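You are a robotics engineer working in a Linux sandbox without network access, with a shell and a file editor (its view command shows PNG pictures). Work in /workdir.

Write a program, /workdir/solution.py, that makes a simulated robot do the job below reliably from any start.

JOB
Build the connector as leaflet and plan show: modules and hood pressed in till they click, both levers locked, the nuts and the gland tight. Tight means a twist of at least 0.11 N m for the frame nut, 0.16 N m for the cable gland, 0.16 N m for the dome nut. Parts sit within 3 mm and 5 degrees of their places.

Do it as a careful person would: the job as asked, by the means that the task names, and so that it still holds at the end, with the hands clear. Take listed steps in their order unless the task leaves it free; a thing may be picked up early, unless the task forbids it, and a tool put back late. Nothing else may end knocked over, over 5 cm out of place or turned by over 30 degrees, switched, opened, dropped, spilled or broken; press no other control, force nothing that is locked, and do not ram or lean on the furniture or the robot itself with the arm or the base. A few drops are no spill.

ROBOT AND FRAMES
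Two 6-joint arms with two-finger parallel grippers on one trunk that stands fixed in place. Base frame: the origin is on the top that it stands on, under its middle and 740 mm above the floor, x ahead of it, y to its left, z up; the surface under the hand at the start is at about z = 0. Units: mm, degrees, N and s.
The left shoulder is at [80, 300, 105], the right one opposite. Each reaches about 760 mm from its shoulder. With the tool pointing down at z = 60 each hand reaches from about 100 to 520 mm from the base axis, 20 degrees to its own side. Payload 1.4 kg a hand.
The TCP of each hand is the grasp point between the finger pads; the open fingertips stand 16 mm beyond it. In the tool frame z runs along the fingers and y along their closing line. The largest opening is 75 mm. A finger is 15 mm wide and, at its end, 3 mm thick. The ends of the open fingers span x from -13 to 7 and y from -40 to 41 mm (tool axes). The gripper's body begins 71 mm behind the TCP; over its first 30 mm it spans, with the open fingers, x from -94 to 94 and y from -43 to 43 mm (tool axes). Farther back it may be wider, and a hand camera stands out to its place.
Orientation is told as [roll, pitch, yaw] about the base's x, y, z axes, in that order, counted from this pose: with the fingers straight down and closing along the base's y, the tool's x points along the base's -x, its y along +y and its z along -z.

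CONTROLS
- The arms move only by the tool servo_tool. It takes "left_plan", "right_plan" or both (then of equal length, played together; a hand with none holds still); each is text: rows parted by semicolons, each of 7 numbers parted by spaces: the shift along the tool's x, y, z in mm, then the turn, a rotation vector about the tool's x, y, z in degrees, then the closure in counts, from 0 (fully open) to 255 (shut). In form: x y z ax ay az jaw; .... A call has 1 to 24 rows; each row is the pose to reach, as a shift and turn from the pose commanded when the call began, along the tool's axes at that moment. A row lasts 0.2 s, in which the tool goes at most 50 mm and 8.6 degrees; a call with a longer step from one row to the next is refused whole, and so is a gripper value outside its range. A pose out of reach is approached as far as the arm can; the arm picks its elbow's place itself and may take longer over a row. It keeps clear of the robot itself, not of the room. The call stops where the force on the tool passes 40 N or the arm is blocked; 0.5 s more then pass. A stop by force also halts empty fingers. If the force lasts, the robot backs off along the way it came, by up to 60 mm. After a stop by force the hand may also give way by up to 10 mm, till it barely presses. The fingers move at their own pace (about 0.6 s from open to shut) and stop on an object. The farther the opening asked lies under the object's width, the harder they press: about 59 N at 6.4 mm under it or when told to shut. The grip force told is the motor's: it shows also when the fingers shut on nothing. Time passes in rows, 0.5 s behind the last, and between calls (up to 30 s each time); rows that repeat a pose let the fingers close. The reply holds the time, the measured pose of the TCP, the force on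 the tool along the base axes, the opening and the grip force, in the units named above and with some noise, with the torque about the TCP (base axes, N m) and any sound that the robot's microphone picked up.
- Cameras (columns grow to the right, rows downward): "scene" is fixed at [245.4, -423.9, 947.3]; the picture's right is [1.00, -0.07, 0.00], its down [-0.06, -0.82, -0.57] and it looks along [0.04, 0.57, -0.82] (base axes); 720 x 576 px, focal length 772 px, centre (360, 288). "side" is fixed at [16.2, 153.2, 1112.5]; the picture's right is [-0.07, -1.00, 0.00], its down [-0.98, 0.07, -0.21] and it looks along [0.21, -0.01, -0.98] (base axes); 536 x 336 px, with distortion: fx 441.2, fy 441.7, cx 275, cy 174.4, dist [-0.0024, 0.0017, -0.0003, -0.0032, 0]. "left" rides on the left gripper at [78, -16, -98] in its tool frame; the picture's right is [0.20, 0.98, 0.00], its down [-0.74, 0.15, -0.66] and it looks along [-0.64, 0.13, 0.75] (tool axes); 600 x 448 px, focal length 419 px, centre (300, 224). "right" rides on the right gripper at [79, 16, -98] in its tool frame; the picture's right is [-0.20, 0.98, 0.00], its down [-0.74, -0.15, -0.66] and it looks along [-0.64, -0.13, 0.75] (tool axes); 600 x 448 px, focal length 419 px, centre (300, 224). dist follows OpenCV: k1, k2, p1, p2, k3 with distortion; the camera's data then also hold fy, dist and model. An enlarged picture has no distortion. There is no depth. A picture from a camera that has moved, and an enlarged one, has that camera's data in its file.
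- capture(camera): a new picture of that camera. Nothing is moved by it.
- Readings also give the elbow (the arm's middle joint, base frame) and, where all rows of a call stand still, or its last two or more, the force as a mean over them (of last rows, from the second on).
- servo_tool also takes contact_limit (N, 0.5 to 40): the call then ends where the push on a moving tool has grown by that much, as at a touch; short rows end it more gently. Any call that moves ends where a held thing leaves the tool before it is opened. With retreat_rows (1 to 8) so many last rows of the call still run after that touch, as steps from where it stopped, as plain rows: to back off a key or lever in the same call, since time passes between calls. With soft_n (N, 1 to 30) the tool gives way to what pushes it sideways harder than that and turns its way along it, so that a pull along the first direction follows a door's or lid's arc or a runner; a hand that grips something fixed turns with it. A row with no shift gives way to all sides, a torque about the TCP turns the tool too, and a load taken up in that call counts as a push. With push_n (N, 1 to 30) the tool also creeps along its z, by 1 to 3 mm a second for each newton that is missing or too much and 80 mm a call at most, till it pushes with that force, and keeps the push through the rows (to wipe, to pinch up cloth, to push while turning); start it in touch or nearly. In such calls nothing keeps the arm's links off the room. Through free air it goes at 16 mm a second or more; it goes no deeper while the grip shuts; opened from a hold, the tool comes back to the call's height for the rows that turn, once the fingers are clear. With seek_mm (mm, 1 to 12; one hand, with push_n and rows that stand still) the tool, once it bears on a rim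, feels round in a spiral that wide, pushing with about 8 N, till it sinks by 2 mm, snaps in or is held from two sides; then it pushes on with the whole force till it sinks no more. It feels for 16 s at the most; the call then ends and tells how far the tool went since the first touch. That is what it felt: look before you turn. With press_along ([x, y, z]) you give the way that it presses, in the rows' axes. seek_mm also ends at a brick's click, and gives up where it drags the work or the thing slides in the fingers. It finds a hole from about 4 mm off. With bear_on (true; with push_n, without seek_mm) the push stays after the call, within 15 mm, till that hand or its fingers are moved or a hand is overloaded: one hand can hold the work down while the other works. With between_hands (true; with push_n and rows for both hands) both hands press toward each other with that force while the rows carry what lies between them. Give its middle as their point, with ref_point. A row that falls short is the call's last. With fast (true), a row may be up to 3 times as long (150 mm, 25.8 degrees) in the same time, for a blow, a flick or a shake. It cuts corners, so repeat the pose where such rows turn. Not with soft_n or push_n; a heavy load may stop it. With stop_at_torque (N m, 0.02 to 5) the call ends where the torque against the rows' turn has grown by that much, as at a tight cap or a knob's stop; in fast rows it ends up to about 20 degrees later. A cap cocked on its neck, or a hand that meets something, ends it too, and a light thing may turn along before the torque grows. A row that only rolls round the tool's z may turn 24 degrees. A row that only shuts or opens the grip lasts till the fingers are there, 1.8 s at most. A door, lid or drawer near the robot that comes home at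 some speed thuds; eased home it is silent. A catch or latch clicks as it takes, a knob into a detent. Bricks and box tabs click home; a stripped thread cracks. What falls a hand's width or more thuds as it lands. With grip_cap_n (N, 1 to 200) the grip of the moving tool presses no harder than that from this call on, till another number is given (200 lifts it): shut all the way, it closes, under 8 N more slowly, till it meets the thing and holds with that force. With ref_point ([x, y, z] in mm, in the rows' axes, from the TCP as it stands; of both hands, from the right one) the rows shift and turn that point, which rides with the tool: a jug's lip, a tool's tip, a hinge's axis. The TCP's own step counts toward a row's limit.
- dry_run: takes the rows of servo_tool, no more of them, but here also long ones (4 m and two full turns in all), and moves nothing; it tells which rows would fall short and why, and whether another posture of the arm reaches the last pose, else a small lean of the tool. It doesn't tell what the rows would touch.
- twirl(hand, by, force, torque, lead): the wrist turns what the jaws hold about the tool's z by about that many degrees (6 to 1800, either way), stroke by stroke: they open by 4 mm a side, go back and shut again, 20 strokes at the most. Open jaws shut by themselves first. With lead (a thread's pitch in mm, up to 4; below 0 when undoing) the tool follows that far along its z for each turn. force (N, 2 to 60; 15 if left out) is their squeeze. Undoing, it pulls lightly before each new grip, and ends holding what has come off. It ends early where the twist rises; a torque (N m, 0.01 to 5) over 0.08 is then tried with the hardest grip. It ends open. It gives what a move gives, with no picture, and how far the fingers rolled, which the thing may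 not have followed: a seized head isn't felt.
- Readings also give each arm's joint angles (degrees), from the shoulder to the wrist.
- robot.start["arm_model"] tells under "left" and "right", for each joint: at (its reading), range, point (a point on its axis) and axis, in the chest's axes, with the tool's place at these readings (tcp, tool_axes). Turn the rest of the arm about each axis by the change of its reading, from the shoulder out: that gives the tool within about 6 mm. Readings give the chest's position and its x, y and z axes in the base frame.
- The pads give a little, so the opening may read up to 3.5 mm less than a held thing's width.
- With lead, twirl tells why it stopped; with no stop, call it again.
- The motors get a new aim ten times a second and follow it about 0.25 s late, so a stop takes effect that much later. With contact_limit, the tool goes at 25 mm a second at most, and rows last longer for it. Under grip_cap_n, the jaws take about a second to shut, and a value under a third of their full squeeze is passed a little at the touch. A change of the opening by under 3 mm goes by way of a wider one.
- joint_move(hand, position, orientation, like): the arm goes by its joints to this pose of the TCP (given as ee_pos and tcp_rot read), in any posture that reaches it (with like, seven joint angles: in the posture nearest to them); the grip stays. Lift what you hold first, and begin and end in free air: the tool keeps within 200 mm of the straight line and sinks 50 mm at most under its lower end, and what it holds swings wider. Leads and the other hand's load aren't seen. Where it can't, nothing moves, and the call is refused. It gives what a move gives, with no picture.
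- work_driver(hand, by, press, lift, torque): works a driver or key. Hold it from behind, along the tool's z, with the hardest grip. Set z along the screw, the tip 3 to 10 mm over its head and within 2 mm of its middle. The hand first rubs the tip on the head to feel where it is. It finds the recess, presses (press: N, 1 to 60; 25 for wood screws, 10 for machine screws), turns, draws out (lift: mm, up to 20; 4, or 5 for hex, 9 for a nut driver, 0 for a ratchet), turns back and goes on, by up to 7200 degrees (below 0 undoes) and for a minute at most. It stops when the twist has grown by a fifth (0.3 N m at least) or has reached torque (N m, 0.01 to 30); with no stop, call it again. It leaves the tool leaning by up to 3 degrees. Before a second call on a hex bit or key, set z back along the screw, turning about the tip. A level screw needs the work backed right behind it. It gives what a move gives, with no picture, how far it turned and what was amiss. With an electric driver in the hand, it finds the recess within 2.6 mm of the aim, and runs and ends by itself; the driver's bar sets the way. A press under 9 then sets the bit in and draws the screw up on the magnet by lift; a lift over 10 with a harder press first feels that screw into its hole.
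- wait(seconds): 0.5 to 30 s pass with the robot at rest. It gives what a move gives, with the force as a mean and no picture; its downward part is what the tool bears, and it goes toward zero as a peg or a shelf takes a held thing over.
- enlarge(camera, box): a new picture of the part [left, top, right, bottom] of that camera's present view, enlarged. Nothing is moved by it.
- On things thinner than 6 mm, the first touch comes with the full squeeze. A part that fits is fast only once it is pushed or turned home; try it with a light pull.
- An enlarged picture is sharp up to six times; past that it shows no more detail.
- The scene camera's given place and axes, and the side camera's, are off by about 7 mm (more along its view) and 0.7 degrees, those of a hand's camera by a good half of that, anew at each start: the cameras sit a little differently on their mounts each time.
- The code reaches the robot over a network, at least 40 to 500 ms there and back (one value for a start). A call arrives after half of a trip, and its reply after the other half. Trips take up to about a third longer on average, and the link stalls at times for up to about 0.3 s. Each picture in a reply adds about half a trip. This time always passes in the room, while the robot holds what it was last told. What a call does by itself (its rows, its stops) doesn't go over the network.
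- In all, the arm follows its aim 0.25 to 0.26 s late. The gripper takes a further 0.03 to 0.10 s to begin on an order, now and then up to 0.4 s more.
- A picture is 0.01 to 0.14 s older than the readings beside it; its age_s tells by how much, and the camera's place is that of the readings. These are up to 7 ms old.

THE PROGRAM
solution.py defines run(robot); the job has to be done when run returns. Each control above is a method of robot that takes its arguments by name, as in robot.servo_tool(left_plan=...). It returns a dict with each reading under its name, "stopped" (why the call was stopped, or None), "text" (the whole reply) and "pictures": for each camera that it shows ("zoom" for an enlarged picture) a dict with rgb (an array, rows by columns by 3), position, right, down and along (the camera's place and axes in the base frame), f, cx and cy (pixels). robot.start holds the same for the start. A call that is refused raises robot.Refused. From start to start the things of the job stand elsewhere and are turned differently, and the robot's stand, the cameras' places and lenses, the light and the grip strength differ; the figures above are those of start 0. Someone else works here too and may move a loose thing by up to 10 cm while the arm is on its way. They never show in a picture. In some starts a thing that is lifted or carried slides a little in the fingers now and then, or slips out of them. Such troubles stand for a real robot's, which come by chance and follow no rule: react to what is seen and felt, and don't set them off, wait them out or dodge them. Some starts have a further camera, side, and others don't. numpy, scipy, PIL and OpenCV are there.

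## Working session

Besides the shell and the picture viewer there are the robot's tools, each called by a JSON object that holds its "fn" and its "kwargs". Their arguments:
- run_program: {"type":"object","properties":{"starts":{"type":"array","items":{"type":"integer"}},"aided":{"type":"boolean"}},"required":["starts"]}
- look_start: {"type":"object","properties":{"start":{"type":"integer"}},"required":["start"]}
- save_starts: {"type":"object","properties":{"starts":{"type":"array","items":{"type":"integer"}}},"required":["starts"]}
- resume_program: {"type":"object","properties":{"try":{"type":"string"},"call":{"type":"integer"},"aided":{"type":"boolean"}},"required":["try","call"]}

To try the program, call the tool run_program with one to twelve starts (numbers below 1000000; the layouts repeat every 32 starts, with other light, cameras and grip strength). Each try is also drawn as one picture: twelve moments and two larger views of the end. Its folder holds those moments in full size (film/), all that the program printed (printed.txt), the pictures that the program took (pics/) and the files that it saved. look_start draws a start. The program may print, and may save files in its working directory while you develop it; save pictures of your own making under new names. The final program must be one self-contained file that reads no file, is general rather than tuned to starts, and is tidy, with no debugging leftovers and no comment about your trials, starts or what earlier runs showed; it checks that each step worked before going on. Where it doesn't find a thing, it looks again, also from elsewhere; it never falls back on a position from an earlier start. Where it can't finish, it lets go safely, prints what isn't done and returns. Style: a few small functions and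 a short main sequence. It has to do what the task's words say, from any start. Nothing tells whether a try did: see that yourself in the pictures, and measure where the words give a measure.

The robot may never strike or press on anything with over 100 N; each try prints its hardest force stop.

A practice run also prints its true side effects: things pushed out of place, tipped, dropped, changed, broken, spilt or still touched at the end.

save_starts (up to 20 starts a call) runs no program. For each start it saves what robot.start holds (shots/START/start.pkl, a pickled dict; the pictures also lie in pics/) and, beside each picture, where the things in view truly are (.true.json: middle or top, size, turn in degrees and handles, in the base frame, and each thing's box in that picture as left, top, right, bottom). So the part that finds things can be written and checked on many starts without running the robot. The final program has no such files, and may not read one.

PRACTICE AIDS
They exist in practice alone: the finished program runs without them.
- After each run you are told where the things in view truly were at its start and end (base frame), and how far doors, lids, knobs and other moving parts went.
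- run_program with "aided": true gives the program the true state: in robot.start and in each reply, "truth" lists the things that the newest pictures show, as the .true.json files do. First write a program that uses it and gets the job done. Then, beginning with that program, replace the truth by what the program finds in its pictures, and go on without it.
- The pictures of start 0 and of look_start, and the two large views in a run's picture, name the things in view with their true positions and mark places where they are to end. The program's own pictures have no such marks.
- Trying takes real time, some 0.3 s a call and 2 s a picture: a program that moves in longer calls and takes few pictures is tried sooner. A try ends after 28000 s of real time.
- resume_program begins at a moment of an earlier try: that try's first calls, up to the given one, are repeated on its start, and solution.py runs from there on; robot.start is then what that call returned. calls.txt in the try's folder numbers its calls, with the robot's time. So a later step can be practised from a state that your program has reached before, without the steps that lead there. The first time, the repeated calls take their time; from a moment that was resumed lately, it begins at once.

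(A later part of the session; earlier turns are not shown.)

```bash
cd /workdir && cat src/f_survey.py
```

```text
# ---------------------------------------------------------------- finding the loose things

CELLS = np.stack(np.meshgrid(np.arange(-285, 260, 15), np.arange(-540, 541, 15), 10), -1).reshape(-1, 3)


def mask_arms(bench, view):
    """Take the pixels that the arms cover out of the view."""
    mask = np.zeros(view.free.shape, np.uint8)
    for arm in bench.arms:
        hand, links = arm.balls(arm.q)
        balls = links if arm is view.arm else np.vstack([hand + (0, 0, 0, 8), links])
        depths = apply(inv(view.camera), balls[:, :3])[:, 2]
        for at, radius, depth in zip(view.pixels(balls[:, :3]), balls[:, 3], depths):
            if depth > 110:
                cv2.circle(mask, at.round().astype(int).tolist(), int(1.15 * radius * view.f / depth), 1, -1)
    view.free &= mask == 0


def in_sight(view, points, obstacles):
    at = view.pixels(points).round().astype(int)
    ok = (at > 30).all(1) & (at < view.size - 30).all(1) & (norm(points - view.camera[:3, 3], axis=1) < 520)
    ok[ok] = cv2.erode(view.free.astype(np.uint8), np.ones((31, 31)))[at[ok, 1], at[ok, 0]]
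    ok[ok] = ~obstacles.hides(view.camera[:3, 3], points[ok])
    return ok


def view_of(bench, target, distances, along=(0, 0, 1)):
    """A picture of the target, as nearly along a direction as can be; None if neither camera gets to see it."""
    obstacles = bench.obstacles(bench.unsurveyed)
    for arm in sorted(bench.able(), key=lambda arm: -arm.side * target[1] - 60 * (arm is bench.busy)):
        stands = []
        for q in bench.viewpoints(arm, target, distances):
            eye = (arm.tool(q) @ arm.mount)[:3, 3]
            if not obstacles.hides(eye, target[None])[0]:
                merit = 300 * abs(unit(eye - target) @ along) - np.abs(q - arm.q).max() / 3
                stands.append((merit + bench.random.normal(0, 12), q))
        for _, q in ranked(stands)[:3]:
            bench.call_up(arm)
            corners = bench.way(arm, q)
            if corners and arm.follow(corners):
                view = arm.look()
                mask_arms(bench, view)
                return view


def sweep(bench, hope, along):
    """Pictures of the table, the most hopeful cells that have not been seen first."""
    cells, obstacles = apply(bench.base.pose, CELLS), bench.obstacles(bench.unsurveyed)
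    reach = np.min([norm(cells[:, :2] - (60, 300 * side), axis=1) for side in SIDES], 0)
    hope = hope * (obstacles.distance(cells + (0, 0, 3)) > 0) * (reach < 680) * (reach > 70) * (cells[:, 0] > -20)
    while hope.any():
        live = np.flatnonzero(hope)
        near = cdist(cells[live], cells[live]) < 150
        best = (near @ hope[live]).argmax()
        view = view_of(bench, cells[live[best]], (340, 420), along)
        note('sweep', CELLS[live[best]], len(live), view is not None and view.q)
        hope[norm(cells - cells[live[best]], axis=1) < 40] = 0
        if view is not None:
            hope[in_sight(view, cells, obstacles)] = 0
            yield view


def shades(view):
    """Each pixel's redness, blueness and brightness, as logarithms."""
    r, g, b = cv2.split(np.log(cv2.GaussianBlur(view.rgb, (0, 0), 0.8) + np.float32(6)))
    return r - g, b - g, g


def table_shade(views):
    """The table's redness and blueness in these pictures of one camera."""
    found = np.hstack([np.array(shades(view))[:2, ::8, ::8][:, view.free[::8, ::8]] for view in views])
    return np.median(found[:, found[0] - found[1] > 0.1], axis=1)


def colours(view):
    """Masks of the parts' colours, told from the table's."""
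    u, v, light = shades(view)
    u, v = u - view.arm.table[0], v - view.arm.table[1]
    table = np.hypot(u, v) < 0.05
    light = light - np.median(light[table] if table.any() else light)
    red, blue = u > 0.3, v > 0.33
    brass, grey = (v < -0.19) & ~red, (v - u > 0.15) & ~blue
    return {'red': red, 'blue': blue, 'brass': brass, 'grey': grey, 'table': table,
            'beige': (u + v < -0.055) & (v < 0.05) & (v > -0.3),
            'black': (grey & (light < 0.1)) | ((light < -0.8) & (np.hypot(u, v) < 0.2)),
            'silver': (v - u > 0.08) & ~blue & (light > -0.45)}


def find_board(bench, name, shape, near, views):
    """Find a board that stands near a place, as a white face with table before and beside it."""
    face = shape.solids[0][:4]
    rim = np.vstack([np.linspace(a, b, 12) for a, b in zip(face, np.roll(face, -1, 0))])
    outward = 10 * unit(rim - face.mean(0))
    points = np.vstack([rim - outward, (rim + outward).clip((-999, -999, 0), 999)])
    places = [near @ pose(x, y, rz=yaw)
              for x, y, yaw in product(range(-80, 81, 10), range(-130, 131, 13), range(-28, 29, 4))]
    spots, scores = np.array([apply(T, points) for T in places]), 0
    for view in views:
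        masks = colours(view)
        sign = np.pad((masks['silver'] * 1.0 - 2 * masks['table']) * view.free, 1)
        u, v = np.moveaxis(np.int32(view.pixels(spots) + 1.5).clip(0, view.size + 1), 2, 0)
        scores += sign[v, u][:, :len(rim)].sum(1) - sign[v, u][:, len(rim):].clip(-1, 0.3).sum(1)
    T, best = places[np.argmax(scores)], 0
    prior = leeway((8, 8, 2, 0.5, 0.5, 2))
    for view in views:
        fitted, share, info = view.fit(shape, T, prior, (12, 8, 6, 4, 3, 2))
        if share > 0.4:
            T, prior, best = fitted, prior + 0.02 * info, max(best, share)
    spread = np.sqrt(np.diag(inv(prior)))[:2]
    note('board', name, max(scores), best, spread, gap(bench.base.pose, T))
    return Thing(name, shape, upright(T) @ pose(-4)) if spread.max() < 4 else None


def floors(bench, view, pixel, kind):
    """The heights of the level surfaces on which a part that is seen at the pixel may rest."""
    heights, tops = [0], [apply(part.pose, 2 * part.kind.middle)[2] for part in bench.parts if part.seat is not None]
    levels = [(bench.base, (50, 154, z)) for z in sorted({65.5, *np.round(tops)})[-2:]]
    for thing, (x, y, z) in ((bench.base, PLATE), (bench.holder, HOLDER_SIZE), *levels):
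        at = apply(inv(thing.pose), view.ground(pixel, z + kind.middle[2]))
        if abs(at[0]) < x / 2 + 4 and abs(at[1]) < y / 2 + 4:
            heights.append(z)
    return heights


def likeness(view, masks, kind, T, share):
    """How well a part at T explains the picture's edges and colours; near 1 for the true one."""
    shown = view.cover(kind.shape, T, 1) & view.free
    outline = kind.shape.outline(apply(inv(T), view.eye))
    seen = len(view.samples(view.edges(kind.shape, T), T)[0]) / (len(outline) + 1)
    if seen < 0.2 or not shown.any():
        return 0
    near = np.zeros(shown.shape, np.uint8)
    for at in view.samples(outline, T)[1].round().astype(int).tolist():
        cv2.circle(near, at, round(1 + 0.8 * view.f / norm(T[:3, 3] - view.eye)), 1, -1)
    energy = (view.slopes[0][shown] + view.slopes[2][shown]).clip(10, 200) - 9.9
    explained, coloured = energy @ near[shown] / energy.sum(), masks[kind.colour][shown].mean()
    if 'module' in kind.name and T[2, 2] < -0.85:  # glare can hide the contacts on a module's top
        share *= 0.72
    return 1.4 * share * explained ** 0.5 * min(1, 0.2 + coloured / 0.6) * min(1, 0.3 + seen)


def best_match(view, kind, guesses, sigmas, axes=np.eye(4), twins=True):
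    """Fit each guess, with these spreads along the axes, and give the likeness and the pose of the best."""
    def match(T, trust):
        T, share, _ = view.fit(kind.shape, T, leeway(sigmas, inv(axes) @ T), (10, 7, 5, 3, 2, 2))
        return trust * likeness(view, masks, kind, T, share), T

    masks = colours(view)
    best = ranked(match(T, 0.97 if k else 1) for k, T in enumerate(guesses))[0]
    return ranked([best, *(match(best[1] @ twin, 0.93) for twin in kind.twins if twins)])[0]


def guesses_near(bench, view, kind, point, rests):
    """The most likely poses of a part that is seen near a point and rests in one of these ways."""
    pixel, reach, slid = view.pixels(point), max(11, kind.radius - 10), []
    small = view.shrunk(max(1, round(view.f / norm(point - view.eye) / max(0.8, min(1.6, 24 / reach)))))
    for rest, floor in product(rests, floors(bench, view, pixel, kind)):
        at = view.ground(pixel, floor + apply(rest, kind.middle)[2])
        yaws = np.arange(0, kind.period if abs(rest[2, 2]) > 0.99 else 360, min(12, 400 / kind.radius))
        slid += ranked(small.slide(kind.shape, pose(*at[:2], floor, rz=yaw) @ rest, reach) for yaw in yaws)[:3]
    return [T for _, T in ranked(slid)[:6]]


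def recognise(bench, view, kinds, point):
    """The kind and pose that explain best what is seen near a point: (likeness, kind, pose)."""
    found = []
    for kind in kinds:
        guesses = guesses_near(bench, view, kind, point, kind.rests[:1 if kind.radius > 50 else 4])
        score, T = best_match(view, kind, guesses, (6, 6, 2.5, 1.5, 1.5, 8))
        found.append((score * (0.98 + 0.02 * T[2, 2]), kind, T))
    best = score, kind, T = ranked(found)[0]
    if 0.2 < score < 0.8:
        guesses = [T] + guesses_near(bench, view, kind, point, kind.slants + kind.rests[1:])
        score, T = best_match(view, kind, guesses, (6, 6, 6, 12, 12, 12))
        best = ranked([best, (score * (0.86 + 0.02 * T[2, 2]), kind, T)])[0]
    return best


def spots(bench, view, masks, kind):
    """The places where the picture shows a patch of this kind's colour and size that no known thing explains."""
    mask = masks[kind.colour] & view.free
    if kind.colour in ('grey', 'silver', 'black'):
        mask &= ~view.cover(MAST, grow=7) & ~view.cover(FEET, grow=7)
    for thing in bench.fixtures + bench.parts:
        if thing.pose is not None and thing.shape not in (TABLE, WALLS, UNSURVEYED):
            shape = HOUSING if thing is bench.base and kind.colour not in ('grey', 'silver') else thing.shape
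            if thing is not bench.holder or kind.colour in ('beige', 'brass', 'silver', 'grey'):
                mask &= ~view.cover(shape, thing.pose, 5)
    _, labels, stats, middles = cv2.connectedComponentsWithStats(np.uint8(mask))
    for k in 1 + np.flatnonzero(stats[1:, 4] > 25):
        size = kind.radius * view.f / norm(view.ground(middles[k]) - view.eye)
        if 0.25 < stats[k, 4] / size ** 2 < 9:
            density = cv2.GaussianBlur(np.float32(labels == k)[::3, ::3], (0, 0), size / 6)
            while density.max() > 0.2:
                peak, at = cv2.minMaxLoc(density)[1::2]
                cv2.circle(density, at, int(size / 2) + 1, 0, -1)
                point = view.ground(3 * np.array(at), 1.2 * kind.middle[2])
                if point[0] > -10 and (np.abs(apply(inv(bench.base.pose), point))[:2] < (350, 620)).all():
                    yield peak, point


def identify(bench, arm, kinds, point):
    """Take a close picture of a point and recognise the part there; give (likeness, kind, pose)."""
    radius = max(kind.radius for kind in kinds)
    view = arm.look(point, radius + 25)
    mask_arms(bench, view)
    view.hiders = bench.obstacles(bench.unsurveyed)
    score, kind, T = recognise(bench, view, kinds, point)
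    note('identify', [k.name for k in kinds], point, '->', score, kind.name, T[2, 2], T[:3, 3])
    show('identify', view, (kind.shape, T))
    return score, kind, T


def lost(bench, kind=None):
    return [part for part in bench.parts if part.pose is None and kind in (None, part.kind)]


def examine(bench, view, failed):
    """Recognise the lost parts that the view shows; give the finds that are not sure."""
    masks, unsure = colours(view), []
    for kind in KINDS.values():
        tried = []
        while lost(bench, kind) and len(tried) < 4:
            places = [point for _, point in ranked(spots(bench, view, masks, kind))
                      if all(norm(point - old) > kind.radius for old in tried)
                      and sum(colour == kind.colour and norm(point - old) < kind.radius for colour, old in failed) < 3]
            if not places:
                break
            tried.append(places[0])
            score, seen, T = identify(bench, view.arm, [k for k in KINDS.values() if k.colour == kind.colour], places[0])
            if score > 0.65 and T[2, 2] > 0.98 and lost(bench, seen):
                lost(bench, seen)[0].pose = T
            else:
                failed.append((kind.colour, places[0]))
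                unsure.append((score, seen, T))
    return ranked(find for find in unsure if find[0] > 0.3)


def inspect(bench, kind, T, least):
    """Take a second look at a find, from near by and along its axis, where its ends can be told apart."""
    middle = apply(T, kind.middle)
    if lost(bench, kind) and bench.obstacles(bench.unsurveyed, bench.table).distance(middle[None])[0] > 0:
        axis = T[:3, 2] + bench.random.normal(0, 0.25, 3)
        view = view_of(bench, middle, (250 + kind.radius, 320 + kind.radius), unit(axis))
        if view is not None:
            score, _, T = identify(bench, view.arm, [kind], middle)
            if score > least:
                lost(bench, kind)[0].pose = T


def search(bench):
    """Find all lost parts, beginning where they were last seen; look again from elsewhere where that fails."""
    cells = apply(bench.base.pose, CELLS)
    likely = [part.last[:3, 3] for part in lost(bench) if part.last is not None]
    for part in lost(bench):
        if part.last is not None:
            inspect(bench, part.kind, part.last, 0.55)
    for turn, along in enumerate(((0, 0, 1), (-0.5, 0, 0.87), (0, 0.6, 0.8), (0, -0.6, 0.8))):
        hope, failed = np.exp(-(CELLS[:, 0] / 250) ** 2 - (CELLS[:, 1] / 500) ** 2), []
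        for point in likely:
            hope += 100 * np.exp(-(norm(cells - point, axis=1) / 80) ** 2)
        for view in sweep(bench, hope, along) if lost(bench) else ():
            show('sweep', view)
            for _, kind, T in examine(bench, view, failed):
                inspect(bench, kind, T, 0.55 - 0.04 * turn)
            if not lost(bench):
                return
    if lost(bench):
        raise Trouble(f'the {lost(bench)[0].name} was not found')


def survey(bench, views):
    """Find the two boards and all the parts."""
    for name, shape, near in (('leaflet', LEAFLET, pose(200, 175)), ('plan', PLAN, pose(210, -250))):
        for _ in range(4):
            board = find_board(bench, name, shape, bench.base.pose @ near, views)
            if board:
                break
            view = view_of(bench, apply(bench.base.pose @ near, (30, 0, 40)), (400, 460))
            views = views + [view] * bool(view)
        else:
            raise Trouble(f'the {name} was not found')
        bench.fixtures.append(board)
    search(bench)
    bench.fixtures.remove(bench.unsurveyed)
```

```bash
cd /workdir && cat src/g_handle.py
```

```text
# ---------------------------------------------------------------- planning moves

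HOVER = 45
NO_WAY = (np.inf, None)
# A move: the tool's pose in the part's frame, the jaws' width on the part and around it, and the part's new pose.
Move = namedtuple('Move', 'arm part grasp jaws goal')


def best_of(entries):
    """The entry whose first item, its cost, is least."""
    return min(entries, key=lambda entry: entry[0], default=NO_WAY)


def leaning(lean, depth=8):
    """The tool at a grip, leaning about the line along which the fingers close, with their tips so far past it."""
    return pose(ry=lean) @ DOWN @ pose(z=depth - 16)


def slant(T):
    """How far the tool at T is from pointing down."""
    return math.degrees(math.acos(max(-1, min(1, -T[2, 2]))))


def strain(arm, T):
    """A cost for holding the tool at T; infinite where it cannot be done."""
    q = arm.joints(T) if slant(T) < 57 else [np.nan]
    return 6 / spare(q) + (abs(q[5]) + abs(q[4] - 90)) / 300 + slant(T) / 40 if spare(q) > 2 else np.inf


def effort(bench, arm, T, jaws, rise, obstacles):
    """A cost for being at T with the fingers around something, and for getting there from behind and from above."""
    poses, free = (T, T @ pose(z=-HOVER), pose(z=rise) @ T), np.inf
    cost = max(strain(arm, stop) for stop in poses)
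    if cost < np.inf:
        low, back, high = map(arm.joints, poses)
        for q, wide in ((low, 1), (low, 0), ((2 * low + back) / 3, 1), (back, 1), (high, 0)):
            free = min(free, bench.clearance(arm, q, obstacles, jaws[wide], PARKED))
            if free < 0.8:
                return np.inf
    return cost + 5 / free


def easiest(bench, arm, poses, jaws, rise, obstacles):
    """The least effort among the tool poses that strain the arm least, and which of them it is for."""
    strains, best = np.array([strain(arm, T) for T in poses]), NO_WAY
    for rank, k in enumerate(np.argsort(strains)):
        if strains[k] + 0.3 < best[0] and rank < (12 if best[0] < np.inf else 60):
            best = best_of([best, (effort(bench, arm, poses[k], jaws, rise, obstacles), k)])
    return best


def grasps(kind):
    """All ways to hold a part of this kind, as cost, pose and jaws."""
    for (k, (width, grip)), lean in product(enumerate(kind.grips), range(-180, 180, 9)):
        for depth, slack in ((8, 10), (4, 10), (1, 10), (4, 5), (1, 5)):
            yield (8 - depth) / 3 + (10 - slack) / 2 + 2 * min(k, 2), grip @ leaning(lean, depth), (width, width + slack)


def plan_move(bench, part, goals, rise, *ignored):
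    """The best move that takes a part to one of the goals, or None."""
    obstacles, spins, options, best = bench.obstacles(part, *ignored), part.kind.spins, [], NO_WAY
    goals = np.array([goal @ spin for goal, spin in product(goals, spins)]).reshape(-1, 4, 4)
    for arm, (cost, grasp, jaws) in product(bench.able(), grasps(part.kind)):
        if (goals[:, 2] @ grasp[:, 2] < -0.55).any():
            takes = part.pose @ spins @ grasp
            options.append((cost + min(strain(arm, T) for T in takes), cost, arm, grasp, jaws, takes))
    for least, cost, arm, grasp, jaws, takes in sorted(options, key=lambda option: option[0]):
        if least + 1.3 < best[0]:
            take, i = easiest(bench, arm, takes, jaws, HOVER, obstacles)
            if cost + take + 0.7 < best[0]:
                put, k = easiest(bench, arm, goals @ grasp, jaws, rise, obstacles)
                if cost + take + put < best[0]:
                    best = cost + take + put, Move(arm, part, spins[i] @ grasp, jaws, goals[k] @ inv(spins[i]))
    return best[1]


def roomy_places(bench, part):
    """Free places on the table, within easy reach of the arm that is nearest to the base."""
    cells, foot = apply(bench.base.pose, CELLS), bench.nearest().frames(PARKED)[0, :3, 3]
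    room = bench.obstacles(bench.table, part).distance(cells) - part.kind.radius
    merit = np.minimum(room, 70) - np.abs(norm(cells - foot, axis=1) - 330).clip(60) / 3
    merit[(np.abs(CELLS[:, :2]) > (200, 420)).any(1) | (cells[:, 0] < 110) | (room < 20)] = -np.inf
    for _ in range(12):
        if merit.max() > -50:
            yield cells[merit.argmax(), :2]
            merit[norm(cells - cells[merit.argmax()], axis=1) < 70] = -np.inf


def plan_hop(bench, part, *ignored):
    """A move that stands a part on a roomy place, or else lays it there so that it can be stood up; or None."""
    kind, obstacles = part.kind, bench.obstacles(part)
    places = [pose(*at, rz=yaw) for at, yaw in product(roomy_places(bench, part), range(0, 360, 45))]
    move = plan_move(bench, part, places[::2] + places[1::8], HOVER, *ignored)
    if move is None and part.pose[2, 2] < 0.7:
        width, grip = kind.grips[0]
        raises = [spin @ grip @ leaning(45, 1) for spin in kind.spins]
        goals = [place @ rest for place, rest in product(places, kind.rests[1::2]) if any(
            effort(bench, arm, place @ rest @ G, (width, width + 10), HOVER, obstacles) < 6
            for arm, G in product(bench.able(), raises))]
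        move = plan_move(bench, part, goals, HOVER, *ignored)
    return move


def plan_room(bench, part):
    """A move that takes away a neighbour that keeps the fingers from a part, or None."""
    near = sorted((other for other in bench.parts if other is not part and other.seat is None),
                  key=lambda other: norm(other.pose[:3, 3] - part.pose[:3, 3]) - other.kind.radius)[:3]
    for others in ([near[:1], near[1:2], near[2:], near] if near else ()):
        if plan_hop(bench, part, *others):
            return next(filter(None, (plan_hop(bench, other) for other in others)), None)


# ---------------------------------------------------------------- taking and carrying

def lose(part, why):
    part.last, part.pose, part.seat = part.pose, None, None
    raise Trouble(f'the {part.name} {why}')


def look_at_part(bench, arm, part):
    """Measure a part on the table anew; tell whether it lies as was thought."""
    view = arm.look(apply(part.pose, part.kind.middle), part.kind.radius + 25)
    view.hiders = bench.obstacles(part)
    score, T = best_match(view, part.kind, [part.pose, view.slide(part.shape, part.pose, 9)[1]], (5, 5, 2, 1.5, 1.5, 6))
    note('part', part.name, score, gap(part.pose, T))
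    show('part', view, (part.shape, T))
    if score < 0.35:
        lose(part, 'is not where it was')
    change, part.pose = gap(part.pose, T), T
    return norm(change[:3]) < 8 and norm(change[3:]) < 8


def take(bench, move):
    """Pick a part up; tell whether that was done, or whether the move has to be planned anew."""
    arm, part, (width, opened) = move.arm, move.part, move.jaws
    bench.call_up(arm)
    arm.set_jaws(width + 36)
    bench.go(arm, arm.joints(part.pose @ move.grasp @ pose(z=-HOVER)))
    if not look_at_part(bench, arm, part):
        return False
    arm.set_jaws(opened)
    T = part.pose @ move.grasp
    arm.settle(T @ pose(z=5 - HOVER), 2)
    arm.settle(T @ pose(z=-20), 1, 2)
    arm.settle(T, 0.7, 4)
    x, _, z, _, tilt, _ = miss = gap(T, arm.tool())
    note('grasp miss', miss, arm.force)
    if norm(miss[:3]) < 3.5:
        arm.set_jaws(0)
    note('gripped', arm.opening, width, gap(T, arm.tool()), arm.force)
    if abs(arm.opening - width + 1) > 3.8:
        arm.set_jaws(opened)
        arm.line(T @ pose(z=-HOVER))
        lose(part, 'was missed')
    part.in_hand, part.taken, arm.load = inv(move.grasp @ pose(x, 0, z, ry=tilt)), T, part
    arm.line(pose(z=HOVER) @ T)
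    return True


def look_at_load(view):
    """Measure how the part sits in the fingers, where it may have slid or swung."""
    arm, part, sigmas = view.arm, view.arm.load, (2, 0.5, 1.5, 1, 3, 1)
    view.hiders, held = Shape().plus(finger_shape(round(arm.opening + 1)), view.tool), part.in_hand
    for slides, tilts in (((0, -2, 3, 6, 9), (0, -6, 6)), (range(-3, 19, 4), range(-32, 33, 8))):
        guesses = [pose(z=-slide) @ view.tool @ about((0, 0, 8), (0, tilt, 0)) @ held
                   for slide, tilt in [(0, 0), *product(slides, tilts)]]
        score, T = best_match(view, part.kind, guesses, sigmas, view.tool)
        if score > 0.45:
            break
    note('load', part.name, score, gap(view.tool @ part.in_hand, T), arm.opening)
    show('load', view, (part.shape, T))
    if score < 0.22 or arm.opening < 5:
        raise Trouble(f'the {part.name} has slipped')
    view.hiders, part.in_hand = Shape().plus(part.shape, T), inv(view.tool) @ T


def check_room(bench, arm, goal):
    """Make sure that the hand can bring the part to the goal as it is held now."""
    T = goal @ inv(arm.load.in_hand)
    if strain(arm, T) == np.inf or bench.clearance(arm, arm.joints(T), bench.obstacles()) < -1:
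        raise Trouble(f'the {arm.load.name} has shifted in the fingers')


def release(arm):
    """Open the fingers where they are and draw them back."""
    part, arm.load = arm.load, None
    part.pose = arm.tool() @ part.in_hand
    arm.set_jaws(arm.opening + 11)
    arm.line(arm.tool() @ pose(z=-HOVER))


def set_down(bench, move):
    arm, part = move.arm, move.part
    bench.go(arm, arm.joints(pose(z=HOVER) @ move.goal @ inv(part.in_hand)))
    look_at_load(arm.look(apply(arm.tool() @ part.in_hand, part.kind.middle), part.kind.radius + 25))
    check_room(bench, arm, move.goal)
    T = move.goal @ inv(part.in_hand)
    arm.settle(pose(z=8) @ T, 1.5, 3)
    arm.line(pose(z=-2) @ T, 40)
    release(arm)
    part.pose = move.goal


def recover(bench):
    """After some trouble: put a held part back where it was taken, or count it lost, and draw the hand back."""
    arm = bench.busy
    if arm and arm.load and arm.opening > 5:
        bench.go(arm, arm.joints(pose(z=HOVER) @ arm.load.taken))
        if arm.opening > 5:
            arm.line(arm.load.taken, 40, contact_limit=12)
            release(arm)
    if arm and arm.load:
        part, arm.load = arm.load, None
        part.last, part.pose = arm.tool(), None
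```

```bash
cd /workdir && cat src/h_build.py
```

```text
# ---------------------------------------------------------------- building in

def assembly(bench, but=None):
    """The base with the parts that are built in, in the base's frame."""
    shape = bench.base.shape
    for part in bench.parts:
        if part.seat is not None and part is not but:
            shape = shape.plus(part.shape, part.seat)
    return shape


def look_at_work(bench, view, but=None):
    """The base's pose as this view shows it, which makes up for what is left of the arm's errors."""
    work = assembly(bench, but)
    T, share, _ = view.fit(work, bench.base.pose, leeway((3, 3, 2, 0.6, 0.6, 0.6)), (12, 8, 6, 4, 3, 2, 2))
    note('work', share, gap(bench.base.pose, T))
    show('work', view, (work, T))
    if share < 0.25:
        raise Trouble('the work cannot be made out')
    return T


def line_up(bench, arm, seat):
    """Look at the held part and at the work; give the part's pose at its seat."""
    part = arm.load
    view = arm.look(apply(bench.base.pose @ seat, part.kind.middle + (0, 0, 10)), max(75, part.kind.radius + 25))
    look_at_load(view)
    check_room(bench, arm, pose(z=part.kind.release) @ bench.base.pose @ seat)
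    return look_at_work(bench, view) @ seat


def line_up_hood(bench, arm, seat):
    """The hood hides the work, so it is held to either side while looking."""
    above, home, shifts = arm.tool(), bench.base.pose @ seat, []
    for side in SIDES:
        aside = pose(*70 * side * home[:3, 0]) @ above
        if spare(arm.joints(aside)) > 1 and bench.clearance(arm, arm.joints(aside), bench.obstacles()) > 8:
            arm.line(aside)
            shifts.append(gap(home, line_up(bench, arm, seat)))
    return home @ pose(*np.mean(shifts, 0)) if shifts else line_up(bench, arm, seat)


def lower(arm, home):
    """Lower the held part from just above the work to its release height; tell whether it got there."""
    kind, T = arm.load.kind, home @ inv(arm.load.in_hand)

    def height():
        return (inv(home) @ arm.tool() @ arm.load.in_hand)[2, 3]

    arm.settle(pose(z=kind.clear) @ T, 0.5)
    for z in np.linspace(kind.clear, kind.release - 2, int((kind.clear - kind.release) / 7) + 2)[1:]:
        if height() > z:
            arm.line(pose(z=z) @ T, 40)
        note('lower', z, height(), gap(home, arm.tool() @ arm.load.in_hand), arm.force)
        if height() > z + 4:
            arm.anchor()
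            arm.drive([arm.aim] * 3, push_n=6, seek_mm=4, press_along=(-arm.tool()[2, :3]).round(3).tolist())
            note('seek', height(), gap(home, arm.tool() @ arm.load.in_hand), arm.force)
            if height() > z + 5:
                return False
            T = pose(z=-height()) @ arm.tool()
    return True


def insert(bench, move):
    """Bring the held part to its seat and let it go there."""
    arm, part = move.arm, move.part
    seat = inv(bench.base.pose) @ pose(z=-part.kind.release) @ move.goal
    bench.go(arm, arm.joints(pose(z=part.kind.clear + 20) @ bench.base.pose @ seat @ inv(part.in_hand)))
    bench.listen()
    for _ in range(3):
        if part.name == 'hood':
            home = line_up_hood(bench, arm, seat)
            arm.settle(pose(z=part.kind.clear + 12) @ home @ inv(part.in_hand), 2)
        else:
            arm.settle(pose(z=part.kind.clear + 2) @ line_up(bench, arm, seat) @ inv(part.in_hand), 1, 3)
            home = line_up(bench, arm, seat)
        if lower(arm, home):
            release(arm)
            part.seat, part.pose = seat, bench.base.pose @ seat
            return
        arm.line(pose(z=part.kind.clear + 20) @ home @ inv(part.in_hand))
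    raise Trouble(f'the {part.name} does not go in')


def look_at_seated(bench, arm, part):
    """Measure a part that is built in; give the pose of its seat and how far above that it stands."""
    kind = part.kind
    view = arm.look(apply(part.pose, kind.middle), max(75, kind.radius + 25))
    view.hiders = Shape().plus(part.shape, part.pose)
    base = look_at_work(bench, view, part)
    view.hiders, home = Shape().plus(assembly(bench, part), base), base @ part.seat
    guesses = [home @ pose(z=z, rz=yaw) for z in range(0, int(kind.release) + 6, 2)
               for yaw in (range(0, 60, 10) if kind.period == 60 else (0,))]
    score, T = best_match(view, kind, guesses, (0.6, 0.6, 3, 1, 1, 5), twins=False)
    note('seated', part.name, score, gap(home, T))
    show('seated', view, (part.shape, T))
    if score < 0.3 or gap(home, T)[2] > kind.release + (0 if part.name in ('frame', 'bung') else 5):
        lose(part, 'is not in its place')
    if kind.period == 60:
        part.seat = part.seat @ pose(rz=gap(home, T)[5])
    return home, gap(home, T)[2]


def next_move(bench, part, seat, patient):
    """The next move that brings a part toward its seat, and whether it is the last one."""
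    kind = part.kind
    move = plan_move(bench, part, [pose(z=kind.release) @ bench.base.pose @ seat], kind.clear + 20 - kind.release)
    if move is None or patient and slant(move.goal @ move.grasp) > 30:
        hop = plan_hop(bench, part) or not move and plan_room(bench, part)
        if hop:
            return hop, False
    if move is None:
        lose(part, 'cannot be got at')
    return move, True


def place(bench, name, seat):
    """Build a part of this name in, by way of the table where it cannot be done at once."""
    for hops in range(10):
        search(bench)
        parts = [part for part in bench.parts if part.name == name and part.seat is None]
        part = max(parts, key=lambda part: part.pose[2, 2] - norm(part.pose[:3, 3] - bench.base.pose[:3, 3]) / 999)
        move, last = next_move(bench, part, seat, hops < 3)
        note('move', name, last, move.part.name, move.arm.name, move.jaws, slant(move.part.pose @ move.grasp), slant(move.goal @ move.grasp), move.goal[:3, 3])
        if not take(bench, move):
            continue
        if last:
            insert(bench, move)
            look_at_seated(bench, move.arm, part)
            return part
        set_down(bench, move)
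    raise Trouble(f'the {name} could not be brought within reach')


def hover(bench, arm, T, width):
    """Go to a place behind the tool pose T, leaning where the arm cannot get straight above it."""
    obstacles = bench.obstacles()
    poses = [T @ about((0, 0, 8), pose(rz=way)[:3, 0] * lean) @ pose(z=-HOVER)
             for lean, way in product((0, 8, 16, 24, 32), range(0, 360, 45))]
    _, back = best_of((strain(arm, back), back) for back in poses if strain(arm, back) < np.inf
                      and bench.clearance(arm, arm.joints(back), obstacles, width, PARKED) > 6)
    if back is None:
        raise Trouble(f'the {arm.name} arm cannot get above the work')
    bench.call_up(arm)
    if norm(gap(arm.tool(), back)[:3]) > 60 or np.abs(arm.joints(back) - arm.q).max() > 45:
        arm.set_jaws(width)
        bench.go(arm, arm.joints(back))
    else:
        arm.line(back)
        arm.set_jaws(width)
    return back


def press_home(bench, part):
    """Press on a part's top with the fingertips till it clicks."""
    width, obstacles = 29 * (part.name == 'hood'), bench.obstacles(part)
    tops = [part.pose @ pose(z=2 * part.kind.middle[2] + 2, rz=yaw) @ leaning(lean, 0)
            for yaw, lean in product(range(0, 360, 90), (0, 9, -9, 18, -18, 27, -27))]
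    cost, arm, top = best_of((effort(bench, arm, T, (width, width), 15, obstacles) + slant(T) / 10
                              + (arm is not bench.busy), arm, T) for arm, T in product(bench.able(), tops))
    if cost == np.inf:
        raise Trouble(f'the fingers cannot get on the {part.name}')
    for force in (16, 22, 28):
        back = hover(bench, arm, pose(z=10) @ top, 50)
        home, height = look_at_seated(bench, arm, part)
        if height < (2 if bench.heard('snap') else 0.8 if force > 22 else -9):
            return
        T = home @ inv(part.pose) @ top
        arm.set_jaws(width)
        arm.settle(pose(z=part.kind.release + 4) @ T, 0.8, 3)
        arm.press(pose(z=-2) @ T, force)
        arm.line(back)
        if bench.heard('snap'):
            return
    raise Trouble(f'the {part.name} does not click in')


# ---------------------------------------------------------------- screwing and locking

THREADS = {'frame nut': (0.8, 16, 22), 'gland': (1.5, 31.5, 19), 'dome nut': (1.5, 36, 14)}  # pitch, grip's width and height


def widest_arc(bench, part, width, height):
    """The arm that can make the longest clockwise stroke on a part, and the tool's poses in the part's frame."""
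    obstacles, best = bench.obstacles(part), (-5, None, None)
    for lean, arm in product((0, 8, -8, 16, -16), bench.able()):
        arc, cost = [], abs(lean) / 2 + 3 * (arm is not bench.busy)
        for turn in range(0, -600, -8) if cost - 26 < best[0] else ():
            G = pose(z=height, rz=turn) @ leaning(lean)
            low, high = (arm.joints(pose(z=z) @ part.pose @ G) for z in (0, part.kind.release))
            free = min(spare(low), spare(high)) > 2 and bench.clearance(arm, low, obstacles, width + 16, PARKED) > 1.5
            arc = arc[-25:] + [(G, low[5])] if free else []
            if arc:
                best = best_of([best, (cost - len(arc) + abs(arc[0][1] + low[5]) / 200, arm, [G for G, _ in arc])])
    if best[1] is None:
        raise Trouble(f'there is no room to turn the {part.name}')
    return best[1:]


def nearest(arm, poses):
    return int(np.argmin([norm(gap(arm.tool(), T)[3:]) for T in poses]))


def stroke(arm, poses, width):
    """Take a new grip and turn along the poses; give how far it turned, and whether the twist stopped it for good."""
    arm.trace(poses[nearest(arm, poses)::-1])
    arm.settle(poses[0], 1, 2)
    arm.set_jaws(0)
    note('grip', arm.opening, gap(arm.tool(), poses[0]))
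    at = short = 0
    while at < len(poses) - 3 and short < 2:
        before = arm.tool()
        free = arm.trace([pose(z=-1.5) @ T for T in poses[at + 1:]], stop_at_torque=0.28)
        note('stroke', norm(gap(before, arm.tool())[3:]), free)
        short = short + 1 if not free and norm(gap(before, arm.tool())[3:]) < 15 else 0
        at = len(poses) - 1 if free else nearest(arm, poses)
    arm.set_jaws(width + 16)
    return 8 * at, short == 2


def screw(bench, part):
    """Turn a part down its thread till the twist stops it at its seat."""
    pitch, width, height = THREADS[part.name]
    arm, arc = widest_arc(bench, part, width, height)
    note('arc', arm.name, len(arc))
    tight = False
    for rounds in range(5):
        back = hover(bench, arm, part.pose @ arc[len(arc) // 2], width + 30)
        home, above = look_at_seated(bench, arm, part)
        if above < 1.8 and (tight or rounds > 1):  # pads that slip twist it harder than the stop does
            return
        home, turned = pose(*home[:3, 3] - part.pose[:3, 3]) @ part.pose, 0
        arm.set_jaws(width + 16)
        arm.line(home @ pose(z=max(above, 0)) @ arc[len(arc) // 2])
        while True:
            poses = [home @ pose(z=max(0, above - pitch * turned / 360)) @ G for G in arc]
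            by, tight = stroke(arm, poses, width)
            turned += by + 1
            if tight or turned > 360 * (above / pitch + 1.5):
                break
        note('screwed', turned / 360, tight)
        arm.trace([poses[k] for k in np.linspace(nearest(arm, poses), len(arc) // 2, 14).round().astype(int)])
        arm.line(back)
    raise Trouble(f'the {part.name} does not screw down')


def look_at_lever(bench, side):
    """Measure, from beside it, how far the lever on that side is raised."""
    for way in (-1, 1, -0.5):
        view = view_of(bench, apply(bench.base.pose, (0, 85 * side, 55)), (230, 290),
                       bench.base.pose[:3, :3] @ unit(np.array([way, 0.5 * side, 0.9])))
        if view is not None:
            base = look_at_work(bench, view)
            view.hiders = Shape().plus(BASE, base).plus(HOOD, base @ pose(z=58.5))
            fits = [(view.fit(LEVER, base @ lever_pose(side, raised), leeway([0.3] * 6), (3, 2, 2))[1], raised)
                    for raised in np.arange(0, 36, 2.5)]
            note('lever', side, np.array(fits)[:, 0])
            show('lever', view, (LEVER, base @ lever_pose(side, max(fits)[1])))
            if max(fits)[0] > max(0.25, 1.25 * np.median(fits, 0)[0]):
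                bench.raised[side] = max(fits)[1]
                bench.base.shape = base_shape(bench.raised[1], bench.raised[-1])
                return
    raise Trouble('a lever cannot be made out')


def lift(bench, side):
    """Take a lever by its cheeks and lift it till it clicks."""
    def grip(raised):
        return pose(*apply(lever_pose(side, raised), (0, 99, 37)), rz=90 - 90 * side)

    obstacles, first = bench.obstacles(), bench.raised[side]
    holds = [pose(rz=90 * way) @ leaning(lean * way) for lean, way in product((5, 15, 25, 35), SIDES)]
    cost, arm, G = best_of((sum(effort(bench, arm, bench.base.pose @ grip(raised) @ G, (66, 73), 5, obstacles)
                                for raised in (0, 35)) + (arm is not bench.busy), arm, G)
                           for arm, G in product(bench.able(), holds))
    if cost == np.inf:
        raise Trouble('the fingers cannot get at a lever')
    bench.call_up(arm)
    arm.set_jaws(75)
    bench.go(arm, arm.joints(bench.base.pose @ grip(first) @ G @ pose(z=-HOVER)))
    T = look_at_work(bench, arm.look()) @ grip(first) @ G
    arm.settle(T @ pose(z=-30), 1.5, 3)
    arm.settle(T, 1, 3)
    arm.set_jaws(0)
    arm.anchor()
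    base = arm.tool() @ inv(grip(first) @ G)
    for raised in np.arange(first + 8, 85, 6):
        free = arm.follow([arm.joints(base @ grip(raised) @ G)], 40)
        if not free or bench.heard('click') or norm(arm.force) > 30 or arm.opening < 50:
            break
    note('lifted', raised, arm.force, arm.sounds)
    arm.anchor()
    arm.set_jaws(75)
    arm.line(arm.tool() @ pose(z=-HOVER))


def lock(bench, side):
    for _ in range(3):
        bench.listen()
        lift(bench, side)
        look_at_lever(bench, side)
        if bench.raised[side] > (29 if bench.heard('click') else 34):
            return
    raise Trouble('a lever does not lock')


# ---------------------------------------------------------------- the job

MODULES = ('power', 'air', 'signal', 'signal', 'air', 'power')  # in the plan's order
PARTS = ('frame', 'frame nut', 'frame nut', *(f'{sort} module' for sort in MODULES), 'hood', 'gland', 'bung', 'dome nut')


def fit_in(bench, name, seat):
    """Build a part in and make it fast, going on from where an earlier attempt stopped."""
    there = [part for part in bench.parts if part.seat is not None and norm(part.seat[:3, 3] - seat[:3, 3]) < 1]
    part = there[0] if there else place(bench, name, seat)
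    if name in THREADS:
        screw(bench, part)
    elif name == 'hood' or 'module' in name:
        press_home(bench, part)


def steps(bench):
    """The leaflet's steps. The modules go in from the end at which the fingers' wide side passes no neighbour."""
    slots = list(zip('FEDCBA', MODULES, SLOTS))[::-bench.nearest().side]
    nuts = [(f'frame nut {k}', fit_in, 'frame nut', pose(0, side * STUD, 70)) for k, side in enumerate(SIDES, 1)]
    return [('frame', fit_in, 'frame', pose(z=56)), *nuts, *nuts,
            *[(f'module {letter}', fit_in, f'{sort} module', pose(0, y, 60, rz=90)) for letter, sort, y in slots],
            ('hood', fit_in, 'hood', pose(z=58.5)), ('left lever', lock, 1), ('right lever', lock, -1),
            ('gland', fit_in, 'gland', pose(z=115.7)), ('bung', fit_in, 'bung', pose(z=125.7)),
            ('dome nut', fit_in, 'dome nut', pose(z=135.7))]


def persist(bench, action, *arguments):
    """Do a step, and after any trouble recover and try it again."""
    for left in reversed(range(6)):
        try:
            recover(bench)
            return action(bench, *arguments)
        except (Trouble, bench.robot.Refused) as trouble:
            print(f'Trouble: {trouble}')
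            note('TROUBLE', trouble)
            if not left:
                raise


def withdraw(bench):
    """Let go of what is held and park both arms."""
    for action in (recover, *[lambda bench, arm=arm: bench.go(arm, PARKED) for arm in bench.arms]):
        try:
            action(bench)
        except (Trouble, bench.robot.Refused) as trouble:
            print(f'Trouble: {trouble}')


def run(robot):
    bench = Bench(robot)
    bench.parts = [Part(KINDS[name]) for name in PARTS]
    todo = [('the whole job',)]
    try:
        survey(bench, calibrate(bench))
        todo = steps(bench)
        while todo:
            checkpoint('%02d' % (17 - len(todo)), bench)
            persist(bench, *todo[0][1:])
            todo.pop(0)
        print('The connector is built.')
    except (Trouble, robot.Refused) as trouble:
        print(f'Not done, as {trouble}: {", ".join(step[0] for step in todo)}.')
    finally:
        withdraw(bench)
```

```bash
cd /workdir && cat build.py dev/m_full.py dev/res.py dev/sub.py dev/v.sh; ls dev; cat /tmp/p.py
```

```text
"""python3 build.py [dev main file] : joins src/*.py; without a dev file builds the final program (note() calls stripped)"""
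import sys,glob,ast
src=''.join(open(f).read() for f in sorted(glob.glob('/workdir/src/*.py')))
def strip(src):
    lines=src.split('\n');drop=set()
    for n in ast.walk(ast.parse(src)):
        if isinstance(n,ast.Expr) and isinstance(n.value,ast.Call) and getattr(n.value.func,'id','') in('note','show','checkpoint'): drop|=set(range(n.lineno-1,n.end_lineno))
    return '\n'.join(l for i,l in enumerate(lines) if i not in drop).rstrip()+'\n'
harness=open('/workdir/dev/harness.py').read()
open('/workdir/dev/sol.py','w').write(src+'\n'+harness)
if len(sys.argv)>1: out=src+'\n'+harness+'\n'+''.join(open(f).read() for f in sys.argv[1:])
else: out=strip(src)
compile(out,'solution.py','exec');open('/workdir/solution.py','w').write(out);print(len(out.split('\n')),'lines')
_run=run
def run(robot):
    robot=begin(robot)
    try: _run(robot)
    except Exception: traceback.print_exc(file=sys.stdout)
    print('calls',robot.n,'clock',robot.clock,'cpu %.0f'%time.process_time())
"""python3 dev/res.py run step : build a solution that resumes that run at the checkpoint"""
import sys,glob,re,os
run=glob.glob('/workdir/runs/'+sys.argv[1]+'*')[0];k=sys.argv[2]
n=int(re.search(r'#(\d+) CHECKPOINT '+k,open(run+'/dbg.txt').read()).group(1));last=int(sys.argv[3]) if len(sys.argv)>3 else 99
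open('/workdir/dev/m_res.py','w').write(f'''
def run(robot):
    robot,bench=resume(robot,'{run}/ck_{k}.pkl',{n})
    try:
        todo=steps(bench)
        for k in range({int(k)},min({last},len(todo))):
            checkpoint('%02d'%k,bench);persist(bench,*todo[k][1:])
        print('built');withdraw(bench)
    except Exception: traceback.print_exc(file=sys.stdout)
    print('calls',robot.n,'clock',robot.clock,'cpu %.0f'%time.process_time())
''')
os.system('cd /workdir && python3 build.py dev/m_res.py');print(os.path.basename(run),n)
def sub(f,a,b):
    s=open('/workdir/src/'+f).read();assert s.count(a)==1,(f,a,s.count(a));open('/workdir/src/'+f,'w').write(s.replace(a,b))
def between(f,a,b,new):
    s=open('/workdir/src/'+f).read();assert s.count(a)==1,(f,a,s.count(a));i=s.index(a);j=s.index(b,i) if b else len(s);open('/workdir/src/'+f,'w').write(s[:i]+new+s[j:])
#!/bin/bash
# v.sh run from to [extra exclude]
awk -v a=${2:-0} -v b=${3:-99999} '{n=substr($1,2)+0} n>=a&&n<=b' /workdir/runs/$1/dbg.txt | grep -v -E "${4:-drive|sighting|stroke|grip |identify|sweep|grasp miss}" | sed "s/np.float64//g; s/'stopped': 'stopped//" | cut -c1-160
__pycache__
arm_2left.pkl
arm_5left.pkl
arm_5right.pkl
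armerr.py
basefit.pkl
calls.py
calq.py
calstudy.pkl
calstudy.py
calstudy2.py
col.pkl
colstat.py
finger.pkl
fit_base.py
fit_finger.py
fitdims.py
harness.py
joint.pkl
joint.py
kin.py
lag.py
logr.py
m_cal.py
m_full.py
m_res.py
m_sv.py
m_x.py
mont.py
ortho.py
prof.py
rect.py
res.py
sol.py
stiff.py
sub.py
t_board.py
t_id.py
t_ld.py
t_look.py
t_mount.py
t_plan.py
t_rec.py
t_spots.py
v.sh
vis.py
x_lib.py
zs.py
import sys,re;sys.path.insert(0,'/workdir/dev')
from sol import *
from logr import load
def told(d,h):
    r,p,y=d[h+'_tcp_rot'];return pose(*d[h+'_ee_pos'],rz=y)@pose(ry=p)@pose(rx=r)@DOWN
for run in sys.argv[1:]:
    L={n:(name,kw,d) for n,name,kw,d,_ in load('/workdir/runs/'+run)}
    for m in re.finditer(r'#(\d+) pressed.*\] (\w*)\n',open(f'/workdir/runs/{run}/dbg.txt').read()):
        n=int(m[1]);kw,d=L[n][1:];h='left' if 'left_plan' in kw else 'right'
        k=n-1
        if len(kw[h+'_plan'].split(';'))<24 and len(L[k][1][h+'_plan'].split(';'))==24: k-=1
        A,B=told(L[k][2],h),told(d,h);a,b=apply(A,(0,0,14.5)),apply(B,(0,0,14.5))
        tr=[(t['centre'],t['tilt']) for t in d.get('truth',[]) if 'module' in t['name'] and 78.5<t['centre'][2]<95]
        print(run[-2:],n,h[0],'lean',(A[:2,2]*57).round(),'x',A[:2,0].round(1),'tip moved',(b-a).round(1),d[h+'_contact_force'],m[2],tr)
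```

```bash
cd /workdir && ls runs | tail -20; python3 /tmp/p.py 042_start0 043_start35 043_start37 043_start40 043_start43 043_start44 2>&1 | cut -c1-260; cat dev/harness.py
```

```text
038_start2
039_start2
040_start2
041_start2
042_start0
042_start12
042_start15
042_start29
042_start3
042_start5
043_start35
043_start36
043_start37
043_start40
043_start43
043_start44
043_start47
043_start52
043_start62
043_start63
Traceback (most recent call last):
  File "/tmp/p.py", line 11, in <module>
    if len(kw[h+'_plan'].split(';'))<24 and len(L[k][1][h+'_plan'].split(';'))==24: k-=1
           ~~^^^^^^^^^^^
KeyError: 'right_plan'
# ==== dev harness
import sys, pickle, time, io, os, traceback
sys.path.insert(0,'/workdir/dev')
from logr import Log
DEV={'out':None,'robot':None,'n':0}
def _fmt(a):
    if isinstance(a,(float,np.floating)): return '%.2f'%a
    if isinstance(a,np.ndarray): return '['+' '.join(('%.2f'%v if abs(v)<10 else '%.1f'%v) for v in a.ravel())+']'
    return str(a)
def note(*a):
    print(('#%d '%DEV['robot'].n if DEV['robot'] else '')+' '.join(_fmt(x) for x in a),file=DEV['out'] or sys.stdout,flush=True)
def draw(view,items,k=1):
    im=cv2.resize(view.rgb[:,:,::-1],None,fx=k,fy=k,interpolation=cv2.INTER_CUBIC)
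    for i,(shape,T) in enumerate(items):
        if T is None: continue
        for u in view.samples(view.edges(shape,T),T)[1]: cv2.circle(im,tuple(((u+.5)*k*16-8).astype(int).tolist()),10,((0,255,0),(255,0,255),(0,255,255))[i%3],-1,cv2.LINE_AA,4)
    return im
def show(name,view,*items):
    if DEV['robot']:
        cv2.imwrite('s%04d_%s.jpg'%(DEV['robot'].n,name),draw(view,items))
        with open('views.pkl','ab') as f: pickle.dump(dict(n=DEV['robot'].n,name=name,png=cv2.imencode('.png',view.rgb)[1],f=view.f,c=view.centre,camera=view.camera,tool=view.tool,q=view.q,opening=view.arm.opening,hand=view.arm.name,poses=[T for _,T in items]),f)
def saved_views(run):
    f=open(f'/workdir/runs/{run}/views.pkl','rb')
    while True:
        try: d=pickle.load(f)
        except EOFError: return
        yield d
def as_view(d):
    v=View(dict(rgb=cv2.imdecode(d['png'],1),f=d['f'],cx=d['c'][0]+.5,cy=d['c'][1]+.5),d['camera']);v.tool=d['tool'];v.q=d['q'];v.arm=type('A',(),dict(opening=d['opening'],name=d['hand']))
    v.free=~v.cover(finger_shape(round(d['opening'])),v.tool,3);return v
class _P(pickle.Pickler):
    def persistent_id(s,o):
        if o is DEV['robot']: return 'robot'
        if isinstance(o,dict) and 'pictures' in o: return 'none'
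        if isinstance(o,(Shape,)) or type(o).__name__=='Kind':
            for k,v in globals().items():
                if v is o: return 'G'+k
            for k,v in KINDS.items():
                if v is o: return 'K'+k
        if isinstance(o,type) and o.__name__ in globals() and globals()[o.__name__] is o and o.__module__==Arm.__module__: return 'G'+o.__name__
class _U(pickle.Unpickler):
    def persistent_load(s,k): return DEV['robot'] if k=='robot' else None if k=='none' else KINDS[k[1:]] if k[0]=='K' else globals()[k[1:]]
def checkpoint(name,bench):
    if DEV['robot']:
        with open('ck_%s.pkl'%name,'wb') as f: _P(f).dump(bench)
        note('CHECKPOINT',name,'clock',DEV['robot'].clock,'cpu',time.process_time())
def restore(path):
    b=_U(open(path,'rb')).load()
    return b
def begin(robot,n=0):
    robot=Log(robot);robot.n=n;DEV.update(out=open('dbg.txt','w'),robot=robot);return robot
NAMES={'module frame':'frame','connector hood':'hood','cable gland':'gland','sealing bung':'bung'}
def start_no(): return int(os.getcwd().split('start')[-1].split('_')[0])
def true_base(lay):
    from ortho import BY
    return pose(348.5,-231,rz=45) if lay==15 else pose(283,-10 if lay==26 else BY[lay])
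def from_truth(bench,lay):
    TR=pickle.load(open('/workdir/truth_all.pkl','rb'))[lay];W=bench.base.pose@inv(true_base(lay))
    bench.fixtures=[t for t in bench.fixtures if t.name!='unsurveyed']
    for t in TR:
        n=NAMES.get(t['name'],t['name'])
        if n in KINDS: bench.parts.append(Part(KINDS[n],W@pose(*t['centre'][:2],t['foot_top_z'][0],rz=t['yaw']-90*(n in('frame','hood')))))
        if n in('leaflet','module plan'): bench.fixtures.append(Thing(n,LEAFLET if n=='leaflet' else PLAN,W@pose(*t['centre'][:2],rz=t['yaw']+90)@pose(-t['size'][1]/2)))
def resume(robot,path,n):
    robot=begin(robot,n);bench=restore(path)
    for a in bench.arms:
        if a.name+'_ee_pos' in robot.start: a.read(robot.start)
        if a.name+'_ee_pos' in robot.start: a.anchor()
    return robot,bench
def extras(r):
    d={k:(v[:110] if isinstance(v,str) else v) for k,v in r.items() if not any(k.startswith(x) for x in('left_','right_','chest','text','pictures','truth','left joints','right joints','stopped in','clock','arm_model')) and v is not None}
    w=DEV.get('watch')
    if w and 'truth' in r: d['T']=[(*map(int,t['centre']),*((t['now'],) if 'now' in t else (int(t['yaw']),t['tilt']))) for t in r['truth'] if any(n in t['name'] for n in w) and t['centre'][2]>30]
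    return d
def offline(run,ck):
    R=type('R',(),dict(n=0,Refused=Exception));DEV['robot']=R;b=restore(f'/workdir/runs/{run}/ck_{ck}.pkl');DEV['robot']=None;return b
def why(bench,arm,q,opening=None):
    hand,links=arm.balls(q,opening);balls=np.vstack([hand,links[6:]-(0,0,0,8)]);out=[]
    for n,s,T in [('mast',MAST,np.eye(4))]+[(t.name,t.shape,t.pose) for t in bench.fixtures+bench.parts if t.pose is not None]:
        d=Shape().plus(s,T).distance(balls[:,:3])-balls[:,3];out.append((round(d.min(),1),n,int(d.argmin())-len(hand)))
    o=bench.other(arm);return sorted(out)[:3],round(ball_gap(balls,np.vstack(o.balls(o.q))[-51:])-10),round(ball_gap(hand,links[:9])+10),round(spare(q))
```

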